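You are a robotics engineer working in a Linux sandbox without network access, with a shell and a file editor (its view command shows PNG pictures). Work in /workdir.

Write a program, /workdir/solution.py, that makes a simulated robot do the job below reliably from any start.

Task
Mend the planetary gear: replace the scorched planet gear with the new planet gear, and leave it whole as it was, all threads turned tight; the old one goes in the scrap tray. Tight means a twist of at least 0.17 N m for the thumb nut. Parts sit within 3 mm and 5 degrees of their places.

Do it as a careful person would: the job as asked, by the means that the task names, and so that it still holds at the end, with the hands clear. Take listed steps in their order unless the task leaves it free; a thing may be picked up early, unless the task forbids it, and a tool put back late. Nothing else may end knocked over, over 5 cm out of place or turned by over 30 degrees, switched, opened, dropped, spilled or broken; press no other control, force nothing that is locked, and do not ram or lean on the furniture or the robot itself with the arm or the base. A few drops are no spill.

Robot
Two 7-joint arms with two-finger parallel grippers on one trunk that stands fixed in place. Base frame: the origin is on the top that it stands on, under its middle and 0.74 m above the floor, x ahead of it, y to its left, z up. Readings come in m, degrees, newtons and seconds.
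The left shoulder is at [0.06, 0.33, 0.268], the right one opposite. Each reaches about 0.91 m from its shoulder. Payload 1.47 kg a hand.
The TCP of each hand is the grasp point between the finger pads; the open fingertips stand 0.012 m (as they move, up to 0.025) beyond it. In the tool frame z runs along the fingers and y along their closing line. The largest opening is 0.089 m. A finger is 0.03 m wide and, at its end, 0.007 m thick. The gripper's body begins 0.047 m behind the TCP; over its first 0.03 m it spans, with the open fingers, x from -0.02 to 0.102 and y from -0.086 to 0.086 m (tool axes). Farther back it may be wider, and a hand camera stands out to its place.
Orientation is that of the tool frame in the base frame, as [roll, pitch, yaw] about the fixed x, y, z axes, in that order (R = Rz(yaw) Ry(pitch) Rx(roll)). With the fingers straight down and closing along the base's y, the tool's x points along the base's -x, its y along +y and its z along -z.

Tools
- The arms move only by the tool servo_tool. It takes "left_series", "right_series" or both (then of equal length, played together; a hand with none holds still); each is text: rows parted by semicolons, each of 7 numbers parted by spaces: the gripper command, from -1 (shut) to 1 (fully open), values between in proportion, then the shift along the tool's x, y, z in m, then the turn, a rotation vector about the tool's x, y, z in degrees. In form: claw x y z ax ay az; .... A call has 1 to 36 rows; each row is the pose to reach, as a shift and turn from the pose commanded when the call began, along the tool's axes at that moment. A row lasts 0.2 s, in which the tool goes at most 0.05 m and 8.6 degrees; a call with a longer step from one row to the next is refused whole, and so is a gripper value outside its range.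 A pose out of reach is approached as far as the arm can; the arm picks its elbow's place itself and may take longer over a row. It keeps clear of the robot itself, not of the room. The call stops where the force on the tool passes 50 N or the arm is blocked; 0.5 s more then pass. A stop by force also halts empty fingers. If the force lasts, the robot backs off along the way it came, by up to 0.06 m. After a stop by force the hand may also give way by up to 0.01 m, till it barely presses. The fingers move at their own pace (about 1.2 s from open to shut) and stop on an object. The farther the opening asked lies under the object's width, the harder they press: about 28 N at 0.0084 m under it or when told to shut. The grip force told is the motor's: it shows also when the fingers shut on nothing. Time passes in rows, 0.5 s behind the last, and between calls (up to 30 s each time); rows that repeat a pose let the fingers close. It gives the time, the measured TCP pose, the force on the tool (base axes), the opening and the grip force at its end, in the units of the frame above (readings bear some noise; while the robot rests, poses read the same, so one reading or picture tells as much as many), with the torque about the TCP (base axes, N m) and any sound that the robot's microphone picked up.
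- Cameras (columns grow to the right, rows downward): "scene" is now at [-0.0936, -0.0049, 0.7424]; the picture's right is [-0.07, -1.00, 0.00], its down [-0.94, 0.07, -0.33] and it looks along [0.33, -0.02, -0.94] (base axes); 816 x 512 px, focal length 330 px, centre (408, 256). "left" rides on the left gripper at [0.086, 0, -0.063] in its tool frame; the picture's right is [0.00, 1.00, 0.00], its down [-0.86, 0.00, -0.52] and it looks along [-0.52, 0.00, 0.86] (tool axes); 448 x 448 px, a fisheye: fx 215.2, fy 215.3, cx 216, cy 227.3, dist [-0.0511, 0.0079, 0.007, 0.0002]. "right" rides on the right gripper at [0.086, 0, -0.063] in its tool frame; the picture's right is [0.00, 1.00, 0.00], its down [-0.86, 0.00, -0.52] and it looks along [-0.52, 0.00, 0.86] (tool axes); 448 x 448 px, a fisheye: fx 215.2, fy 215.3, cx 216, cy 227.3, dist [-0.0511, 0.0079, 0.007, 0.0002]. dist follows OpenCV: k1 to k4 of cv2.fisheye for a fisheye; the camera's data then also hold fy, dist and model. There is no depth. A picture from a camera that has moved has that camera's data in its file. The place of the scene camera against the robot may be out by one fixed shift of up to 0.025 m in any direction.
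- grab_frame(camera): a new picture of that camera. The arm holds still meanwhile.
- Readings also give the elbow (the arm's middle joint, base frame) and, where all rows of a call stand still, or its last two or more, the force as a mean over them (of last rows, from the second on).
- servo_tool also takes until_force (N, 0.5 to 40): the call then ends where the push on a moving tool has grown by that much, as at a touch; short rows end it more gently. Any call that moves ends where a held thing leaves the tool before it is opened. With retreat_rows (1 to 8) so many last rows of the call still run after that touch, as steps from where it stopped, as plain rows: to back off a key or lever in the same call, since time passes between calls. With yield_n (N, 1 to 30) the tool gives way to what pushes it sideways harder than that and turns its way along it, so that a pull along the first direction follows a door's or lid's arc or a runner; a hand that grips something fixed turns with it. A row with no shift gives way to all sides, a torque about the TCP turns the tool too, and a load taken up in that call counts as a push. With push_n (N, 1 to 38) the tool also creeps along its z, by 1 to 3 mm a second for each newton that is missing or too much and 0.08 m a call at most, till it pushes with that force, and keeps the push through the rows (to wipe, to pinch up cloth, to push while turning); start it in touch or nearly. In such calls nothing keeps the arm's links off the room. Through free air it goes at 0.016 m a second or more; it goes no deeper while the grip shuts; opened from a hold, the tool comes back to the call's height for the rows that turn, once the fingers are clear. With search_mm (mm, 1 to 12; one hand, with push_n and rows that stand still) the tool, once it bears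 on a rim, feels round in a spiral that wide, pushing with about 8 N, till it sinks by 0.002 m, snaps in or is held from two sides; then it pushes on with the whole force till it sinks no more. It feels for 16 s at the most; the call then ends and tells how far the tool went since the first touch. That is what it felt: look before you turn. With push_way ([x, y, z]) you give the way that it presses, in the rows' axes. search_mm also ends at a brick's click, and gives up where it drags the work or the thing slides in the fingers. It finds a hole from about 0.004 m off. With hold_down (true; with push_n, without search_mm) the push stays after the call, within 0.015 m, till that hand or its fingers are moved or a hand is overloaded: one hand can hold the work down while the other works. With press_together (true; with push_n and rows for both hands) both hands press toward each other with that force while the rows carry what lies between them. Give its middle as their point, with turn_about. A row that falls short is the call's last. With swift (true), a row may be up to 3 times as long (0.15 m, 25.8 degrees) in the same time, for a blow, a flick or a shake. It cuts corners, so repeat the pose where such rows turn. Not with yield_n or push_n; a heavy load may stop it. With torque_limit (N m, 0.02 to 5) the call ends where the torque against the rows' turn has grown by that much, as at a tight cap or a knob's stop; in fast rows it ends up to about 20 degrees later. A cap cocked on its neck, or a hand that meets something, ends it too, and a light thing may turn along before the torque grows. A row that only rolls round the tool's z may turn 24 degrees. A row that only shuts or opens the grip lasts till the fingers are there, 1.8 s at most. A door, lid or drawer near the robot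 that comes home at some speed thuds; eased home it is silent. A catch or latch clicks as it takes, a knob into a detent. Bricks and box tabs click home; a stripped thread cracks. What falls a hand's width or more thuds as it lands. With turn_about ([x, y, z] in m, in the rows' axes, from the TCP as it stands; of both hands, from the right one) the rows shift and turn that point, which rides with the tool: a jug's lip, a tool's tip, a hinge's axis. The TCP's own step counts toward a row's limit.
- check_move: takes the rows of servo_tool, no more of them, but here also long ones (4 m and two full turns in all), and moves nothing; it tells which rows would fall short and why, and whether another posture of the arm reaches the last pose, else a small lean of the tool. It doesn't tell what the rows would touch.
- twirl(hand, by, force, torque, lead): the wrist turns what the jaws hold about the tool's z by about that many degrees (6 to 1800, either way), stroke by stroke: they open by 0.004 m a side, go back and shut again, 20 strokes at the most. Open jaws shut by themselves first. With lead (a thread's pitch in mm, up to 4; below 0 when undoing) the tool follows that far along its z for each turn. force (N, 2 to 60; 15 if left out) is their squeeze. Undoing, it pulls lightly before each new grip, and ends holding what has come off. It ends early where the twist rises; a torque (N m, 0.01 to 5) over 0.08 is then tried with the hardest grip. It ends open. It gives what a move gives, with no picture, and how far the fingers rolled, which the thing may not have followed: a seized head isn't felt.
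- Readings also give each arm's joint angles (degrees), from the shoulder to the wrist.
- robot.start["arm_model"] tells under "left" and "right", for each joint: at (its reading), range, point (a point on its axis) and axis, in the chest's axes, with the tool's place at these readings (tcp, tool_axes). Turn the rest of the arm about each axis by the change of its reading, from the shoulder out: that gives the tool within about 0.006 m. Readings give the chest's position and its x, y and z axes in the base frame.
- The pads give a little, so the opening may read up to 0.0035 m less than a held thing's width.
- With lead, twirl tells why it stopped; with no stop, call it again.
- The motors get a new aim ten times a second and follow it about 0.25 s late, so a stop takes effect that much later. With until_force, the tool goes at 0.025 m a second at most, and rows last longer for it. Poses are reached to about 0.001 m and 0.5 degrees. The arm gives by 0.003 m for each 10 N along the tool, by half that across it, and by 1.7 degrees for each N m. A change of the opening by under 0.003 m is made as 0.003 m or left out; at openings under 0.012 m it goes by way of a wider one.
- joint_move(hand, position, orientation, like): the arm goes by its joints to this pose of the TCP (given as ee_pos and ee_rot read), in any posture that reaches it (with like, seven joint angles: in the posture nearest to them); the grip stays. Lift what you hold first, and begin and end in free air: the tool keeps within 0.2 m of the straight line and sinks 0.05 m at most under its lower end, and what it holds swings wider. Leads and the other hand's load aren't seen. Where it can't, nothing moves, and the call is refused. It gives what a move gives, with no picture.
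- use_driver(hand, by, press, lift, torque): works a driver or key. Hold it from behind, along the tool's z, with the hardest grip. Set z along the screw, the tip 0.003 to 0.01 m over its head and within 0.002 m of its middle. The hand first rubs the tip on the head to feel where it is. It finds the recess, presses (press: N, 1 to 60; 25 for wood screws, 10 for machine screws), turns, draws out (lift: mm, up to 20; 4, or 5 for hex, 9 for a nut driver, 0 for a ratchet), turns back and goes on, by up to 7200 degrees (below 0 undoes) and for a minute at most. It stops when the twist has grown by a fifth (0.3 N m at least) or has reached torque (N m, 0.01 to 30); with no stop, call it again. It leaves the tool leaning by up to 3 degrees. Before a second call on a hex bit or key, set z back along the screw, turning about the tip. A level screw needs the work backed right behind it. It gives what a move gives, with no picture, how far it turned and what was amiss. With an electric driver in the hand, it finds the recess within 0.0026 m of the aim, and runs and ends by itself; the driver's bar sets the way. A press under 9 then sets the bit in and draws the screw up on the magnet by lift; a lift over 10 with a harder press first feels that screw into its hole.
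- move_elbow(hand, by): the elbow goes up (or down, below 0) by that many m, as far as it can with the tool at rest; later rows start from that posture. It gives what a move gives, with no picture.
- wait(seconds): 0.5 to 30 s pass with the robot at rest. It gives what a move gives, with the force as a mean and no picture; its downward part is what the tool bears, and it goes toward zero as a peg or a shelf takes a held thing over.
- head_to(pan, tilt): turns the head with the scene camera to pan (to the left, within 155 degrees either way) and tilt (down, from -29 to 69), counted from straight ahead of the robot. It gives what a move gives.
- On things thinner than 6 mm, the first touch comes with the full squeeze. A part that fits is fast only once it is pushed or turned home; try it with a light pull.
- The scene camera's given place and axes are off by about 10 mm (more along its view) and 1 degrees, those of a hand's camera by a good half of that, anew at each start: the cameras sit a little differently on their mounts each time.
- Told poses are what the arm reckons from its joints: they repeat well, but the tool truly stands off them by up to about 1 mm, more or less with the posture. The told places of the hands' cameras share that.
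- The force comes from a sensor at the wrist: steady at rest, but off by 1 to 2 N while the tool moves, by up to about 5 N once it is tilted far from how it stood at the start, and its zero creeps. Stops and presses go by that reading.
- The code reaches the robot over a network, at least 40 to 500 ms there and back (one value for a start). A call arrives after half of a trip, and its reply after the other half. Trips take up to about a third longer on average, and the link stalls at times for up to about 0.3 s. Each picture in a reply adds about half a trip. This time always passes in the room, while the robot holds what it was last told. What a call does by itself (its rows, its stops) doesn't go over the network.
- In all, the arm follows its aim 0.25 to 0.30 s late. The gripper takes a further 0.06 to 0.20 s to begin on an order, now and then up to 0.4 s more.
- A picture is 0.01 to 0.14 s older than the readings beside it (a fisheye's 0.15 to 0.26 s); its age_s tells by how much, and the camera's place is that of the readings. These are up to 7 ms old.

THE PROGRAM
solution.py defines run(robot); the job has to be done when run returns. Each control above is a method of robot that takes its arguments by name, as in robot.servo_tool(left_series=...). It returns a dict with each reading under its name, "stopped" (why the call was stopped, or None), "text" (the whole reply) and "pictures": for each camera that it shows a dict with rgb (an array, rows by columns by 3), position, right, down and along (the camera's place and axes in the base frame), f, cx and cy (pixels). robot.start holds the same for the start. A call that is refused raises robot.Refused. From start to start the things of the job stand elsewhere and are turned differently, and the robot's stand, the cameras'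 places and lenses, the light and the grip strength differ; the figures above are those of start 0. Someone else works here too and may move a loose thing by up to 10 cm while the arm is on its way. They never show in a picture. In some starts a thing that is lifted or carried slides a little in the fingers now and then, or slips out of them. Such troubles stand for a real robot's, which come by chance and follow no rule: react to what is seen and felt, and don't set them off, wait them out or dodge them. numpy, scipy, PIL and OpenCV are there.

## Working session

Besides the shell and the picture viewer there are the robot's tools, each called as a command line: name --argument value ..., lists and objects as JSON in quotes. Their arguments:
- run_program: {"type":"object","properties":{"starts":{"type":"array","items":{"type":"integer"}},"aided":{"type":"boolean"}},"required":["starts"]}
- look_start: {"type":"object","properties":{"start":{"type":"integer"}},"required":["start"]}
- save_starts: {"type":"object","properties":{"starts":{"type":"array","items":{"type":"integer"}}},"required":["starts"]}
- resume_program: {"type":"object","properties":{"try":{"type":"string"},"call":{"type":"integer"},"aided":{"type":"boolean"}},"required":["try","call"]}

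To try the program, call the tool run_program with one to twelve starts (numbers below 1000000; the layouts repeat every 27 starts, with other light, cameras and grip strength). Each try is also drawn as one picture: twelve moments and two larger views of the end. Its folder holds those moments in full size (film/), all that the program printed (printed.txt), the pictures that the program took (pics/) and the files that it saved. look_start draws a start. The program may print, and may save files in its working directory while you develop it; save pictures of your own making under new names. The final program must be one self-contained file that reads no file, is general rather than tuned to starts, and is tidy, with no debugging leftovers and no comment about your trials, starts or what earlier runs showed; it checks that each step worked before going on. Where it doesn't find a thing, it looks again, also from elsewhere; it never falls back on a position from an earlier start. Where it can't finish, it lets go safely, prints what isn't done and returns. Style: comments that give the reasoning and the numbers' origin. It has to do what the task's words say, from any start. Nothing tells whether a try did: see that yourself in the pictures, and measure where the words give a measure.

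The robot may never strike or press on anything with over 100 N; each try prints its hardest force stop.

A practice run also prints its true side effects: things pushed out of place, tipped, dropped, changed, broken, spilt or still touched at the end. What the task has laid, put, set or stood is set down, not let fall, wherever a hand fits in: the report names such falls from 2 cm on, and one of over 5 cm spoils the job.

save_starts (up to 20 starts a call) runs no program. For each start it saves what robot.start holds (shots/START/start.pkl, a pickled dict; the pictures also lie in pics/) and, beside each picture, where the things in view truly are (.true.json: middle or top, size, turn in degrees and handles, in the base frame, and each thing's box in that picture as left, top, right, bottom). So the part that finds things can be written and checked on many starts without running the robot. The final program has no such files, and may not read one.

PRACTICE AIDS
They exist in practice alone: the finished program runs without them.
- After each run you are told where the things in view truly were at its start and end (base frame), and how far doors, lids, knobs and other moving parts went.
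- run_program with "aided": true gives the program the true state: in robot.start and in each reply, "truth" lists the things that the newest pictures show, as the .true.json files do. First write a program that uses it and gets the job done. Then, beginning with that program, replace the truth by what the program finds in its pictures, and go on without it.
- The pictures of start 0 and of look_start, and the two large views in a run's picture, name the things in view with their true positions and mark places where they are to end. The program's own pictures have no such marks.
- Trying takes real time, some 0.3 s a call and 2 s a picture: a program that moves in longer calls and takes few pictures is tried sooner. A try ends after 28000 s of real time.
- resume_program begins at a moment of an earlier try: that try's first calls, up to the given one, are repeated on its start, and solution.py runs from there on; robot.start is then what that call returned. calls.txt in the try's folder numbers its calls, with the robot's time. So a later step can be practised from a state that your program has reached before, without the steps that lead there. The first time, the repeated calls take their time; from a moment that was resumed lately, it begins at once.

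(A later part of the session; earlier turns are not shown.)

View /tmp/m.png

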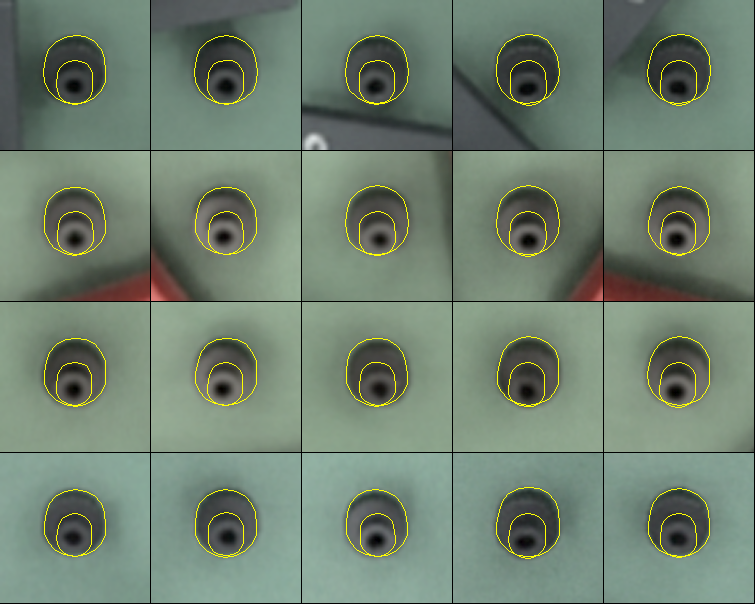

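```bash
cd /workdir && wc -l src/*.py && cat build.sh && cat src/a_head.py
```

```text
  116 src/a_head.py
  334 src/b_vision.py
  258 src/c_arm.py
  652 src/d_job.py
   62 src/z_dev.py
 1422 total
cat src/a_head.py src/b_vision.py src/c_arm.py src/d_job.py > main.py
cat main.py src/z_dev.py > solution.py
python -c "import ast;ast.parse(open('solution.py').read())"
"""Replace the scorched planet of a planetary gear.

The hand wheel, the three thumb nuts and the carrier come off and are stood on the mat, the
scorched planet goes into the scrap tray, and the new planet and the rest go on in reverse order.
The fits leave about 0.5 mm of play while the hand camera sits up to 10 mm off its told place, so
the camera is first calibrated on the ring gear. Every loose part is looked for afresh before it
is gripped, and every fit is checked by the height at which the part comes to rest.

Lengths are in m and angles in degrees, in the base frame. The top of the bench is z = 0.
"""
import contextlib
import math
from dataclasses import dataclass

import cv2
import numpy as np
from scipy import ndimage
from scipy.optimize import least_squares
from scipy.spatial.transform import Rotation


@dataclass(frozen=True)
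class Kind:
    """The measures of one kind of part; heights count from its foot."""
    name: str
    colour: str     # the mask of View.masks that shows it
    height: float   # of its top face
    waist: float    # height of its widest outline
    radius: float   # of that outline
    bore: float     # radius of the hole in its top face, 0 where there is none
    width: float    # across the place where the fingers take it
    hang: float     # TCP height for the grip: the fingertips end 0.025 below, clear of what is wider
    opening: float  # of the fingers on their way down round it
    seat: float     # height of its foot in the assembled gear


WHEEL = Kind('hand wheel', 'red', 0.027, 0.022, 0.0195, 0, 0.039, 0.035, 0.055, 0.064)
NUT = Kind('thumb nut', 'dark', 0.022, 0.016, 0.0115, 0.0029, 0.0227, 0.0325, 0.032, 0.045)
CARRIER = Kind('carrier', 'grey', 0.020, 0.005, 0.055, 0.0062, 0.030, 0.033, 0.040, 0.039)
NEW = Kind('new planet', 'light', 0.024, 0.011, 0.023, 0.0069, 0.0238, 0.0422, 0.034, 0.014)
OLD = Kind('scorched planet', 'brown', 0.024, 0.011, 0.023, 0.0069, 0.0238, 0.0422, 0.034, 0.014)

# The gear has module 2.5 mm, with 18 teeth on sun and planets and so 54 on the ring.
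TEETH, RING_TEETH = 18, 54
STUD_RADIUS = 0.045        # the pitch radii of sun and planet together
RING_PITCH_RADIUS = 0.0675
RING_RADIUS = 0.0792       # the outer edge of its blue top face, as pictures show it
RING_TOP = 0.030
TOOTH_TOP = 0.012          # above a planet's foot
ARM_HALF = 0.010           # half the width of a carrier's arm
STUD_TOP = 0.0535
SHAFT_TOP = 0.076
LEAD = 0.001               # M6, right-handed
TRAY_HALF = np.array([0.060, 0.0475])
TRAY_RIM, TRAY_FLOOR = 0.024, 0.004

TRAVEL = 0.125             # TCP height at which the fingertips clear the whole gear by 9 mm
GIVE = 0.0003              # of the arm along the tool, for each newton
SHUT = 0.0
WIDE = 0.089
UP = np.array([0, 0, 1., 0, 0, 0])
TURN = np.array([0, 0, 0, 1., 0, 0])


class Trouble(Exception):
    """A step did not work out."""


class OutOfReach(Trouble):
    """The arm at work can't get there; the other one may."""


class Astray(Trouble):
    """The part is not where it should be: it has left the fingers, or fallen over."""


def wrap(angle, period=360):
    return (angle + period / 2) % period - period / 2


def unit(angle):
    angle = np.radians(angle)
    return np.stack([np.cos(angle), np.sin(angle)], -1)


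def azimuth(vector):
    return math.degrees(math.atan2(vector[1], vector[0]))


def turned(xy, angle):
    c, s = unit(angle)
    return xy @ np.array([[c, s], [-s, c]])


def length(vector):
    return np.linalg.norm(vector, axis=-1)


def grid(centre, half, step):
    """The points of a square patch, as an array of rows by columns by 2."""
    ticks = np.arange(-round(half / step), round(half / step) + 1) * step
    return np.stack(np.meshgrid(centre[0] + ticks, centre[1] + ticks, indexing='ij'), -1)


def pose(xy, z, yaw, pitch=0, lean=0):
    """A tool pose. With no pitch and lean the fingers point down; yaw is the camera's side."""
    return np.array([xy[0], xy[1], z, yaw, pitch, lean], float)


FINGERS_DOWN = np.diag([1., -1, -1])


def tool_axes(at):
    return FINGERS_DOWN @ Rotation.from_euler('ZYX', at[3:] * [-1, 1, 1], degrees=True).as_matrix()
```

```bash
cd /workdir && cat src/b_vision.py
```

```text
# ---------------------------------------------------------------------------------- seeing

class View:
    """A picture that can be sampled at points of the room.

    mount corrects the told camera: a shift and a rotation vector, both in its own axes.
    mat is the mat's hue in this camera. Colours count from it, which cancels the colour cast.
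    """

    def __init__(self, picture, mount=np.zeros(6), mat=None):
        self.picture, self.mat = picture, mat
        self.rgb = picture['rgb'].astype(np.float32)
        self.told_place = np.array(picture['position'], float)
        self.told_axes = np.array([picture[k] for k in ('right', 'down', 'along')], float).T
        self.place, self.axes = self.mounted(mount)
        # A fisheye's corners are black.
        self.clear = ndimage.minimum_filter(cv2.blur(self.rgb.max(-1), (5, 5)), 5) > 7

    def mounted(self, mount):
        return (self.told_place + self.told_axes @ mount[:3],
                self.told_axes @ Rotation.from_rotvec(mount[3:6]).as_matrix())

    def rays(self, xy, z):
        """Directions to the points, in the camera's axes."""
        z = np.broadcast_to(z, xy.shape[:-1])[..., None]
        return (np.concatenate([xy, z], -1) - self.place) @ self.axes

    def pixels(self, xy, z):
        ray, picture = self.rays(xy, z), self.picture
        if picture.get('model') == 'fisheye':
            off = length(ray[..., :2]) + 1e-12
            angle = np.arctan2(off, ray[..., 2])
            scale = angle * np.polyval([*picture['dist'][::-1], 1], angle ** 2) / off
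        else:
            scale = 1 / np.maximum(ray[..., 2], 1e-3)
        focal = [picture['f'], picture.get('fy', picture['f'])]
        return (ray[..., :2] * scale[..., None] * focal + [picture['cx'], picture['cy']]).astype(np.float32)

    def hide(self, points):
        """Count what lies behind the hull of these points as unseen."""
        hull = cv2.convexHull(self.pixels(points[:, :2], points[:, 2])).round().astype(np.int32)
        self.clear &= cv2.fillConvexPoly(np.ones(self.clear.shape, np.uint8), hull, 0) > 0

    def sample(self, xy, z):
        return cv2.remap(self.rgb, self.pixels(xy, z), None, cv2.INTER_CUBIC).clip(0)

    def sees(self, xy, z):
        return cv2.remap(self.clear.astype(np.uint8), self.pixels(xy, z), None, cv2.INTER_NEAREST) > 0

    def learn_mat(self, centre):
        """Take the commonest hue round the gear's base plate (0.09 to its sides) for the mat's."""
        xy = grid(centre, 0.19, 0.003)
        hues = hue(self.sample(xy, 0))[self.sees(xy, 0) & (length(xy - centre) > 0.12)]
        trials = hues[::len(hues) // 200 + 1]
        near = length(trials[:, None] - hues) < 0.05
        self.mat = hues[near[near.sum(1).argmax()]].mean(0)

    def masks(self, xy, z):
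        """What the points of a patch look like.

        Counted from the green mat, whose own hue scatters by 0.04, anything grey lies at about
        (0.24, 0.15), the brown planet at (0.7, -0.25), and red at 0.7 or more with blue above 0.
        """
        rgb, seen = cv2.GaussianBlur(self.sample(xy, z), (0, 0), 0.7), self.sees(xy, z)
        tint = hue(rgb) - self.mat
        red, blue = tint[..., 0], tint[..., 1]
        mat = seen & (length(tint) < 0.12)
        light = rgb[..., 1] / (np.median(rgb[..., 1][mat]) if mat.any() else self.rgb.mean())
        grey = ~mat & (length(tint - [0.24, 0.15]) < 0.22)
        return {'seen': seen, 'mat': mat, 'grey': grey,
                'dark': grey & (light < 1.05), 'light': grey & (light > 1.05),
                'red': (red > 0.55) & (blue > 0),
                'brown': (red > 0.45) & (red < 1.1) & (blue < 0) & (blue > -0.7)}


def hue(rgb):
    """Red and blue against green, as logarithms; the 8 grey levels tame the grain of dark places."""
    level = np.log(rgb + 8)
    return level[..., [0, 2]] - level[..., [1]]


def blueness(rgb):
    return rgb[..., 2] - rgb[..., 0]


def redness(rgb):
    return rgb[..., 0] - rgb[..., 1]


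def darkness(rgb):
    return -rgb.mean(-1)


def stencil(outline, band):
    """A kernel that gives the mean inside an outline less the mean in a band round it.

    outline holds each point's distance from it, below 0 inside.
    """
    inside, round_it = outline < 0, (outline > band[0]) & (outline < band[1])
    return (inside / inside.sum() - round_it / round_it.sum()).astype(np.float32)


def correlate(image, kernel):
    return cv2.filter2D(image.astype(np.float32), -1, kernel, borderType=cv2.BORDER_CONSTANT)


def edge_points(view, centre, z, radius, slack, signal, angles):
    """Where signal falls most steeply outward, along spokes; and how steeply."""
    step, margin = 0.0002, 10
    reach = round(slack / step) + margin
    radii = radius + np.arange(-reach, reach + 1) * step
    spokes = unit(angles)
    profile = signal(view.sample(centre + spokes[:, None] * radii[:, None], z))
    fall = -ndimage.gaussian_filter1d(profile, 2.5, axis=1, order=1)
    rows, peak = np.arange(len(spokes)), fall[:, margin:-margin].argmax(1) + margin
    before, top, after = (fall[rows, peak + k] for k in (-1, 0, 1))
    between = np.clip(0.5 * (after - before) / (2 * top - before - after + 1e-9), -1, 1)
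    return centre + spokes * (radii[peak] + step * between)[:, None], top


def fit_circle(view, centre, z, radius, signal, angles=np.arange(0, 360, 6)):
    """Centre, radius and scatter of a round edge that lies within 2 mm of the guess."""
    design = np.c_[unit(angles), np.ones(len(angles))]
    for slack in (0.002, 0.0014, 0.001):
        points, steep = edge_points(view, centre, z, radius, slack, signal, angles)
        radii, miss = length(points - centre), np.zeros(len(angles))
        for _ in range(5):
            weight = np.clip(steep / (np.median(steep) + 1e-9), 0.01, 1) / np.hypot(1, miss / 0.0003)
            fit = np.linalg.lstsq(design * weight[:, None], radii * weight, rcond=None)[0]
            miss = radii - design @ fit
        centre, radius = centre + fit[:2], max(fit[2], 0.002)
    return centre, radius, np.median(abs(miss))


def phase(values, angles, order):
    """Azimuth of one of `order` evenly spaced peaks, and their strength against the values' spread."""
    wave = np.mean((values - values.mean()) * np.exp(1j * order * np.radians(angles)))
    return np.degrees(np.angle(wave)) / order, abs(wave) / (values.std() + 1e-9)


def round_trip(view, centre, z, radii):
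    """Azimuths, and the colour there averaged over the radii."""
    angles = np.arange(0, 360, 0.5)
    return angles, view.sample(centre + unit(angles)[:, None] * np.linspace(*radii, 6)[:, None], z).mean(1)


def find_ring(view, near, within):
    """Centre and apparent radius of the blue ring gear, or None."""
    step = 0.001 if within < 0.1 else 0.002
    xy = grid(near, within + 0.1, step)
    rgb = view.sample(xy, RING_TOP)
    blue = blueness(rgb) / (rgb.mean(-1) + 20)
    radii, best = length(grid((0, 0), 0.095, step)), (0.25, None)
    # An uncalibrated camera's height is out by up to 7 %, and the ring's size with it.
    for radius in RING_RADIUS + np.arange(-0.006, 0.007, 0.003):
        score = correlate(blue, stencil(np.where(radii < radius - 0.007, 1, radii - radius), (0.002, 0.008)))
        score[length(xy - near) > within] = 0
        if score.max() > best[0]:
            best = score.max(), (xy.reshape(-1, 2)[score.argmax()], radius)
    return best[1]


def fit_mount(pictures, near):
    """The hand camera's mount and the ring's centre, from pictures of the ring at varied poses."""
    fit = np.array([0, 0, 0, 0, 0, 0, *near, RING_RADIUS])
    angles = np.arange(0, 360, 2)
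    for first in (True, False, False):
        sightings = []
        for picture in pictures:
            view = View(picture, fit[:6])
            ring = find_ring(view, near, 0.03) if first else (fit[6:8], fit[8])
            if ring is None:
                continue
            points, steep = edge_points(view, ring[0], RING_TOP, ring[1], 0.003 if first else 0.0015,
                                        blueness, angles)
            # Where the ring's outer wall faces the camera, it would be taken for the top's edge.
            sheer = ((view.place[:2] - points) * unit(angles)).sum(1) < 0
            sightings.append((view, view.rays(points[sheer & (steep > 0.5 * np.percentile(steep, 70))], RING_TOP)))
        if len(sightings) < 5:
            raise Trouble('the hand camera does not see the ring gear')

        def misses(guess):
            parts = []
            for view, rays in sightings:
                place, axes = view.mounted(guess)
                rays = rays @ axes.T
                points = place[:2] + rays[:, :2] * (RING_TOP - place[2]) / rays[:, 2:]
                parts.append((length(points - guess[6:8]) - guess[8]) / 0.0003)
            # The told spread of the mount keeps the fit from wandering where pictures say little.
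            return np.concatenate(parts + [guess[:3] / 0.003, guess[3:6] / 0.005,
                                           (guess[8:] - RING_RADIUS) / 0.00005])

        fit = least_squares(misses, fit, loss='soft_l1', x_scale='jac').x
    if np.median(abs(misses(fit))) > 1.5:
        raise Trouble('the pictures of the ring gear do not agree')
    return fit[:6], fit[6:8]


def find_top(view, kind, near, foot, within=0.004):
    """The middle of a part's top face, to about 0.2 mm, or None if no such face is there."""
    z = foot + kind.height
    if kind.bore:
        step = 0.0004
        xy = grid(near, within + kind.bore + 0.004, step)
        kernel = stencil(length(grid((0, 0), kind.bore + 0.003, step)) - kind.bore, (0.0005, 0.003))
        score = correlate(-np.log(view.sample(xy, z).mean(-1) + 8), kernel)
        score[length(xy - near) > within] = 0
        if score.max() < 0.12:
            return None
        centre, radius, scatter = fit_circle(view, xy.reshape(-1, 2)[score.argmax()], z, kind.bore, darkness)
        fits = abs(radius - kind.bore) < 0.0007 and scatter < 0.0003
    else:
        # Only the rim's far half stands against the background; the near half borders its wall.
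        angles = azimuth(near - view.place[:2]) + np.arange(-100, 101, 4)
        spokes, top = unit(angles), kind.radius - 0.001
        trials = grid(near, within, 0.001).reshape(-1, 1, 2)
        inner, outer = (redness(view.sample(trials + spokes * (top + k), z)).mean(1) for k in (-0.001, 0.001))
        if (inner - outer).max() < 20:
            return None
        centre, radius, scatter = fit_circle(view, trials[(inner - outer).argmax(), 0], z, top, redness, angles)
        fits = abs(radius - top) < 0.0015 and scatter < 0.0004
    return centre if fits else None


def find_turn(view, kind, centre, foot):
    """Azimuth of a planet's tooth or of a carrier's arm; 0 for a round part; None if they lack."""
    if kind in (NEW, OLD):
        angles, rgb = round_trip(view, centre, foot + TOOTH_TOP, (0.0215, 0.024))
        turn, strength = phase(rgb[:, 0], angles, TEETH)
        return turn if strength > 0.25 else None
    if kind is not CARRIER:
        return 0.0
    # The carrier mirrors its surroundings, so its colour says little. But the colour jumps
    # across an arm's edge and not just inside it: three lines are traced, 2.4 mm apart.
    turns, z, lines = np.arange(0, 360, 0.5), foot + kind.waist, []
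    for half in ARM_HALF + np.array([-0.0036, -0.0012, 0.0012]):
        side = np.c_[np.linspace(0.02, 0.044, 9), np.full(9, half)]
        line = np.r_[side, side * [1, -1], [STUD_RADIUS, 0] + half * unit(np.arange(-80, 81, 20))]
        lines.append(centre + np.array([turned(line, turn) for turn in turns]))
    inside, across = length(np.diff([np.log(view.sample(xy, z) + 8) for xy in lines], axis=0)).clip(0, 0.3) / 0.3
    seen = view.sees(lines[2], z).reshape(3, len(turns) // 3, -1)
    score = ((across - inside).reshape(seen.shape) * seen).sum((0, 2)) / (seen.sum((0, 2)) + 3)
    score = ndimage.gaussian_filter1d(score, 2, mode='wrap')
    return turns[score.argmax()] if score.max() > 0.22 else None


def outline(kind, xy, turn):
    """Distance from a part's widest outline, below 0 inside."""
    if kind is not CARRIER:
        return length(xy) - kind.radius
    arms = [turned(xy, -turn - 120 * k) for k in range(3)]
    return np.min([np.hypot(a[..., 0] - a[..., 0].clip(0, STUD_RADIUS), a[..., 1]) for a in arms], 0) - ARM_HALF


def find_shapes(view, kind, near, within, foot=0.0):
    """Places that show a part's colour in its outline, the likeliest first."""
    step = 0.002
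    xy = grid(near, within + kind.radius + 0.03, step)
    masks = view.masks(xy, foot + kind.waist)
    patch = grid((0, 0), kind.radius + 0.02, step)
    # The band begins 5 mm out, as the part's wall and hub reach beyond the outline when seen aslant.
    score = np.max([correlate(masks[kind.colour] & masks['seen'], stencil(outline(kind, patch, turn), (0.005, 0.016)))
                    for turn in (range(0, 120, 8) if kind is CARRIER else [0])], 0)
    score = cv2.GaussianBlur(score, (0, 0), 1)
    # Mat all round tells a part from a picture of one in the leaflet.
    band = (length(patch) > kind.radius + 0.005) & (length(patch) < kind.radius + 0.02)
    on_mat = correlate(masks['mat'], (band / band.sum()).astype(np.float32))
    peaks = ((score == ndimage.maximum_filter(score, 11)) & (score > 0.45) & (on_mat > 0.3)
             & (length(xy - near) < within))
    return list(xy[peaks][np.argsort(-(score + on_mat)[peaks])])


def find_loose(view, kind, near, within, foot=0.0):
    """Middle and turn of each part of a kind that stands upright in view, the nearest first."""
    found = []
    for place in find_shapes(view, kind, near, within, foot):
        centre = find_top(view, kind, place, foot, 0.006)
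        if centre is None:
            continue
        # A nut on its head shows a bore as well, but there the mat begins close behind it.
        behind = centre + 0.009 * unit(azimuth(centre - view.place[:2]))
        if kind is NUT and view.masks(grid(behind, 0.001, 0.0005), foot + kind.height)['mat'].mean() > 0.5:
            continue
        if (turn := find_turn(view, kind, centre, foot)) is not None:
            found.append((centre, turn))
    return sorted(found, key=lambda part: length(part[0] - near))


def find_tray(view, near, within):
    """Middle and turn of the red tray, or None. What the hand hides counts neither way."""
    step = 0.003
    xy = grid(near, within + 0.1, step)
    masks = view.masks(xy, TRAY_RIM)
    red = (masks['red'] - 0.5) * masks['seen']
    patch, best = grid((0, 0), 0.095, step), (0.5, None)
    for turn in range(0, 180, 4):
        score = correlate(red, stencil((abs(turned(patch, -turn)) - TRAY_HALF).max(-1), (0.002, 0.016)))
        score[length(xy - near) > within] = 0
        if score.max() > best[0]:
            best = score.max(), (xy.reshape(-1, 2)[score.argmax()], turn)
    return best[1]


def find_studs(views, centre):
    """Azimuths of the three studs, from the nuts on them; that of the scorched planet comes first."""
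    angles = np.arange(0, 360, 1.0)
    # A nut's bore is a dark spot that stays on the studs' circle, at the nut's height, in every view.
    spot = 0
    for view in views:
        for radius, sign in ((0.0015, -1), (0.0055, 1)):
            points = centre + STUD_RADIUS * unit(angles)[:, None] + radius * unit(np.arange(0, 360, 30))
            spot = spot + sign * np.log(view.sample(points, NUT.seat + NUT.height).mean(-1) + 8).mean(1)
    studs = spot.reshape(3, -1).sum(0).argmax() + np.array([0., 120, 240])
    offsets = [wrap(azimuth(top - centre) - stud) for view in views for stud in studs
               if (top := find_top(view, NUT, centre + STUD_RADIUS * unit(stud), NUT.seat, 0.002)) is not None]
    if len(offsets) < len(views):
        raise Trouble('the thumb nuts are not to be seen')
    studs += np.median(offsets)
    brown = []
    for stud in studs:
        xy = grid(centre + STUD_RADIUS * unit(stud), 0.02, 0.001)
        brown.append(np.mean([view.masks(xy, OLD.seat + TOOTH_TOP)['brown'].mean() for view in views]))
    if max(brown) < 0.08 or max(brown) < 2 * np.median(brown):
        raise Trouble('no planet looks scorched')
    return wrap(np.roll(studs, -np.argmax(brown)))


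def meshing_turn(view, centre, stud):
    """Azimuth that a tooth of the planet on this stud must have to stand in a gap of the ring."""
    angles, rgb = round_trip(view, centre, RING_TOP, (RING_PITCH_RADIUS - 0.0015, RING_PITCH_RADIUS + 0.0015))
    gap = phase(-blueness(rgb), angles, RING_TEETH)[0]
    return stud + (gap - stud) * RING_TEETH / TEETH
```

```bash
cd /workdir && cat src/c_arm.py
```

```text
# ---------------------------------------------------------------------------------- moving

def line(start, goal, step=0.04, turn=8.0):
    """Poses from start to goal, within the servo's 0.05 m and 8.6 degrees a row."""
    way = goal - start
    count = max(1, math.ceil(length(way[:3]) / step), math.ceil(length(way[3:]) / turn))
    return [start + way * k / count for k in range(1, count + 1)]


def through(stops, step=0.04):
    return [at for a, b in zip(stops, stops[1:]) if not np.allclose(a, b) for at in line(a, b, step)]


def roll(start, by):
    """Poses of a pure roll, which may go 24 degrees a row."""
    return line(start, start + TURN * by, turn=23.9)


class Arm:
    """One arm. Rows count from the pose last commanded, so that pose is kept in `aim`."""

    def __init__(self, robot, hand):
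        self.robot, self.hand = robot, hand
        self.side = 1 if hand == 'left' else -1
        self.base = np.array([0.06, 0.33 * self.side])
        self.reply = robot.start
        self.opening = WIDE
        self.mount, self.mat, self.centre = np.zeros(6), None, None
        self.aim, self.samples = self.pose(), 1
        self.lens = (robot.start['pictures'][hand]['position'] - self.aim[:3]) @ tool_axes(self.aim)

    def read(self, name):
        return np.array(self.reply[f'{self.hand}_{name}'], float)

    def pose(self):
        place = self.read('ee_pos')
        axes = Rotation.from_euler('xyz', self.read('ee_rot'), degrees=True).as_matrix()
        yaw, pitch, lean = Rotation.from_matrix(FINGERS_DOWN @ axes).as_euler('ZYX', degrees=True) * [-1, 1, 1]
        # The wrist joint tells in which full turn the yaw lies.
        about = azimuth(place[:2] - self.base) + self.side * self.read('joint angles')[6]
        return np.array([*place, about + wrap(yaw - about), pitch, lean])

    def series(self, rows):
        axes, texts = tool_axes(self.aim), []
        for opening, at in rows:
            turn = Rotation.from_matrix(axes.T @ tool_axes(at)).as_rotvec(degrees=True)
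            numbers = (2 * opening / WIDE - 1, *((at[:3] - self.aim[:3]) @ axes), *turn)
            texts.append(' '.join(f'{n:.5f}' for n in numbers))
        return {f'{self.hand}_series': '; '.join(texts)}

    def play(self, rows, **options):
        """Run (opening, pose) rows; returns why they were stopped, if they were."""
        self.reply = self.robot.servo_tool(**self.series(rows), **options)
        self.opening, goal = rows[-1]
        stopped, at, force = self.reply['stopped'], self.pose(), self.read('ft_force')
        if 'push_n' in options:
            # A push leaves the aim below the tool by the arm's give.
            self.aim = goal + UP * (at[2] - GIVE * force[2] - goal[2])
        elif stopped and options:
            # A touch leaves the aim on the rows' line, as far along as the tool got.
            self.aim = np.where(abs(goal - self.aim) > 1e-5, at, goal)
        elif stopped or length(at[:3] - goal[:3]) > 0.005:
            self.aim, self.samples = at, 1
        else:
            self.aim = goal.copy()
            # Friction leaves each pose up to 0.6 mm off its aim, to either side, so the
            # unloaded poses' running mean is the best guess of what the servo is aiming at.
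            if length(force) < 1.5:
                self.samples = min(self.samples + 1, 8)
                self.aim += (at - goal) / self.samples
        self.check_grip()
        return stopped

    def check_grip(self):
        """Fingers are only ever shut on a part, and the narrowest is 0.0227 wide."""
        if self.opening == SHUT and (self.read('finger_gap') < 0.016 or 'left the tool' in str(self.reply['stopped'])):
            raise Astray('the fingers are empty')

    def follow(self, path, opening=None):
        """Go through free air; a move may fall short without a word, so its end is checked."""
        opening = self.opening if opening is None else opening
        for first in range(0, len(path), 20):
            rows = [(opening, at) for at in path[first:first + 20]]
            stopped = self.play(rows)
            miss = self.pose() - rows[-1][1]
            if stopped or length(miss[:3]) > 0.005 or length(miss[3:]) > 3:
                raise Trouble(stopped or 'the arm fell short of its aim')

    def go(self, goal, step=0.04, opening=None):
        self.follow(line(self.aim, goal, step), opening)

    def rise(self, z, step=0.04):
        self.go(self.aim + UP * (z - self.aim[2]), step)

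    def fingers(self, opening):
        self.play([(opening, self.aim)])
        return float(self.read('finger_gap'))

    def touch(self, z, force, step=0.003):
        """Go straight down until the push is `force`, to z at most; returns the height reached."""
        path = line(self.aim, self.aim + UP * (z - self.aim[2]), step)
        self.play([(self.opening, at) for at in path], until_force=force)
        return self.pose()[2]

    def lower(self, z):
        """Go straight down through what should be free air, ready to stop at a touch."""
        if self.aim[2] > z and self.touch(z, 5, 0.005) > z + 0.002:
            raise Trouble('the hand met something on its way down')

    def holds_fast(self):
        """Try what is in the fingers with a light pull: 2.5 mm, which makes 8 N if it stays."""
        aim = self.aim.copy()
        self.play([(SHUT, aim + UP * 0.0025)] * 3)
        pull = -self.read('ft_force')[2]
        self.play([(SHUT, aim)])
        note('pull', pull)
        return pull > 2.5

    def settle(self, goal):
        """Come down onto goal to 0.25 mm. Friction swallows small moves, but its error repeats."""
        aim = goal.copy()
        for _ in range(4):
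            self.follow(line(self.aim, aim + UP * 0.008, 0.02) + line(aim + UP * 0.008, aim, 0.004) + [aim])
            miss = goal[:2] - self.pose()[:2]
            if length(miss) < 0.00025:
                break
            aim = self.aim.copy()
            aim[:2] += 0.8 * miss

    def verdict(self, path):
        rows = [(self.opening, at) for at in path[::-(len(path) // 36 + 1)][::-1]]
        return self.robot.check_move(**self.series(rows))['text']

    def can(self, path):
        return 'every row is in reach' in self.verdict(path)

    def route(self, goal, floor, step):
        """A way that keeps above floor(poses) and ends over goal, from where goal can be reached.

        Near the robot's own body the tool may have to turn last, first, or up over the gear.
        """
        start, hub = self.aim, [*self.centre, TRAVEL]
        for via in ([], [np.r_[goal[:3], start[3:]]], [np.r_[start[:3], goal[3:]]],
                    [np.r_[hub, start[3:]], np.r_[hub, goal[3:]]]):
            across = np.array([start, *through([start, *via, goal], step)])
            across[:, 2] = np.maximum(across[:, 2], ndimage.maximum_filter1d(floor(across), 3))
            path = through([start, *across])
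            verdict = self.verdict(path + line(across[-1], goal))
            if 'every row is in reach' in verdict:
                return path
            if 'no clear posture' in verdict:
                break
        return None

    def yaws(self, xy):
        """The yaws that the wrist allows there: 165 degrees to either side of the arm's heading."""
        heading = azimuth(xy[:2] - self.base)
        return [yaw for yaw in np.arange(-270, 271, 22.5) if abs(yaw - heading) < 161]

    def swing(self, goal):
        """Go by the joints, high above the bench, into the plain elbow-up posture."""
        heading = azimuth(goal[:2] - self.base)
        self.reply = self.robot.joint_move(
            hand=self.hand, position=goal[:3].tolist(), orientation=[180, 0, float(wrap(goal[3]))],
            like=[-self.side * heading, -25, 0, 115, 0, 80, self.side * (goal[3] - heading)])
        self.aim, self.samples = goal.copy(), 4
        if length(self.pose()[:3] - goal[:3]) > 0.01:
            self.aim = self.pose()
            raise Trouble(f'the {self.hand} arm did not swing round')

    def lift_clear(self):
        """Joint moves may sink by 0.05 m, and the leaflet's stand is 0.265 m high."""
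        if self.aim[2] < 0.35:
            self.play([(self.opening, at) for at in line(self.aim, pose(self.aim, 0.37, self.aim[3]))])

    def stand_by(self):
        """Out to the arm's own side, clear of the bench and of the scene camera's view."""
        self.lift_clear()
        self.swing(pose(self.base + 0.58 * unit(75 * self.side), 0.38, -75 * self.side))

    def look(self):
        """A picture at rest: it is up to 0.26 s old, and the arm creeps for 0.5 s after a move."""
        self.reply = self.robot.wait(seconds=0.6)
        self.check_grip()
        at, half = self.pose(), self.read('finger_gap') / 2
        picture = self.robot.grab_frame(camera=self.hand)['pictures'][self.hand]
        # The told camera place and the told tool pose disagree by 1 mm; it is the tool that is moved.
        view = View(dict(picture, position=at[:3] + tool_axes(at) @ self.lens), self.mount, self.mat)
        for side in (-1, 1):
            finger = [(x, side * y, z) for x in (-0.02, 0.02) for z, spread in ((0.027, 0.012), (-0.04, 0.05))
                      for y in (half - 0.002, half + spread)]
            view.hide(at[:3] + np.array(finger) @ tool_axes(at).T)
        view.clear[310:] = False  # rows that the gripper's knuckles and body fill
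        return view


class Bench:
    """Where the mat is free, on a grid of 4 mm."""
    STEP = 0.004

    def __init__(self, centre):
        self.centre = centre
        self.xy = grid(centre, 0.48, self.STEP)
        self.free = np.zeros(self.xy.shape[:2], bool)
        self.tray = np.zeros_like(self.free)

    def add(self, view, shift=0.0):
        """Things can hide mat from a camera but never feign it, so mat seen once is free."""
        masks = view.masks(self.xy + shift, 0)
        self.free |= ndimage.binary_opening(masks['mat'])
        self.tray |= masks['red']

    def renew(self, view, near):
        """Take over what a fresh picture shows near the hand."""
        masks = view.masks(self.xy, 0)
        fresh = masks['seen'] & (length(self.xy - near) < 0.11)
        self.free[fresh] = ~ndimage.binary_opening(~masks['mat'])[fresh]
        self.tray[fresh] = masks['red'][fresh]

    def mark(self, xy, radius, free):
        self.free[length(self.xy - xy) < radius] = free

    def room(self):
        return ndimage.distance_transform_edt(self.free) * self.STEP

    def lookup(self, values, xy):
        cells = np.round((xy[..., :2] - self.xy[0, 0]) / self.STEP).astype(int).clip(0, len(values) - 1)
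        return values[cells[..., 0], cells[..., 1]]

    def heights(self, posts):
        """How high things may stand, given the gear's (place, radius, top) posts.

        Loose parts are 0.027 high at most. What is wide and unknown may be the leaflet's stand,
        which rises by 1.4 for each 1 of depth. The corners of the gear's plate lie 0.127 out.
        """
        plate = length(self.xy - self.centre) < 0.13
        depth = ndimage.distance_transform_edt(~(self.free | self.tray | plate)) * self.STEP
        height = np.where(self.free, 0, np.maximum(1.4 * depth, WHEEL.height))
        height[self.tray & ~self.free] = TRAY_RIM
        for place, radius, top in [(self.centre, RING_RADIUS, RING_TOP), *posts]:
            height[(length(self.xy - place) < radius) & (height < top)] = top
        return height

    def clashes(self, poses, points, heights):
        """For each pose and each point of the tool, how deep it would lie in things."""
        points = np.array([at[:3] + points @ tool_axes(at).T for at in poses])
        there = self.lookup(heights, points)
        return np.where(there > 0, there - points[..., 2], -1)


def hand_points(opening):
    """The underside of the gripper's body and the outside of its fingers, in the tool's frame."""
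    body = [(x, y, -0.047) for x in np.linspace(-0.03, 0.11, 8) for y in np.linspace(-0.086, 0.086, 9)]
    fingers = [(x, side * (opening / 2 + out), z) for x in (-0.016, 0, 0.016) for side in (-1, 1)
               for out, z in ((0.002, 0.025), (0.012, 0.025), (0.022, 0.01), (0.035, -0.005))]
    return np.array(body + fingers)
```

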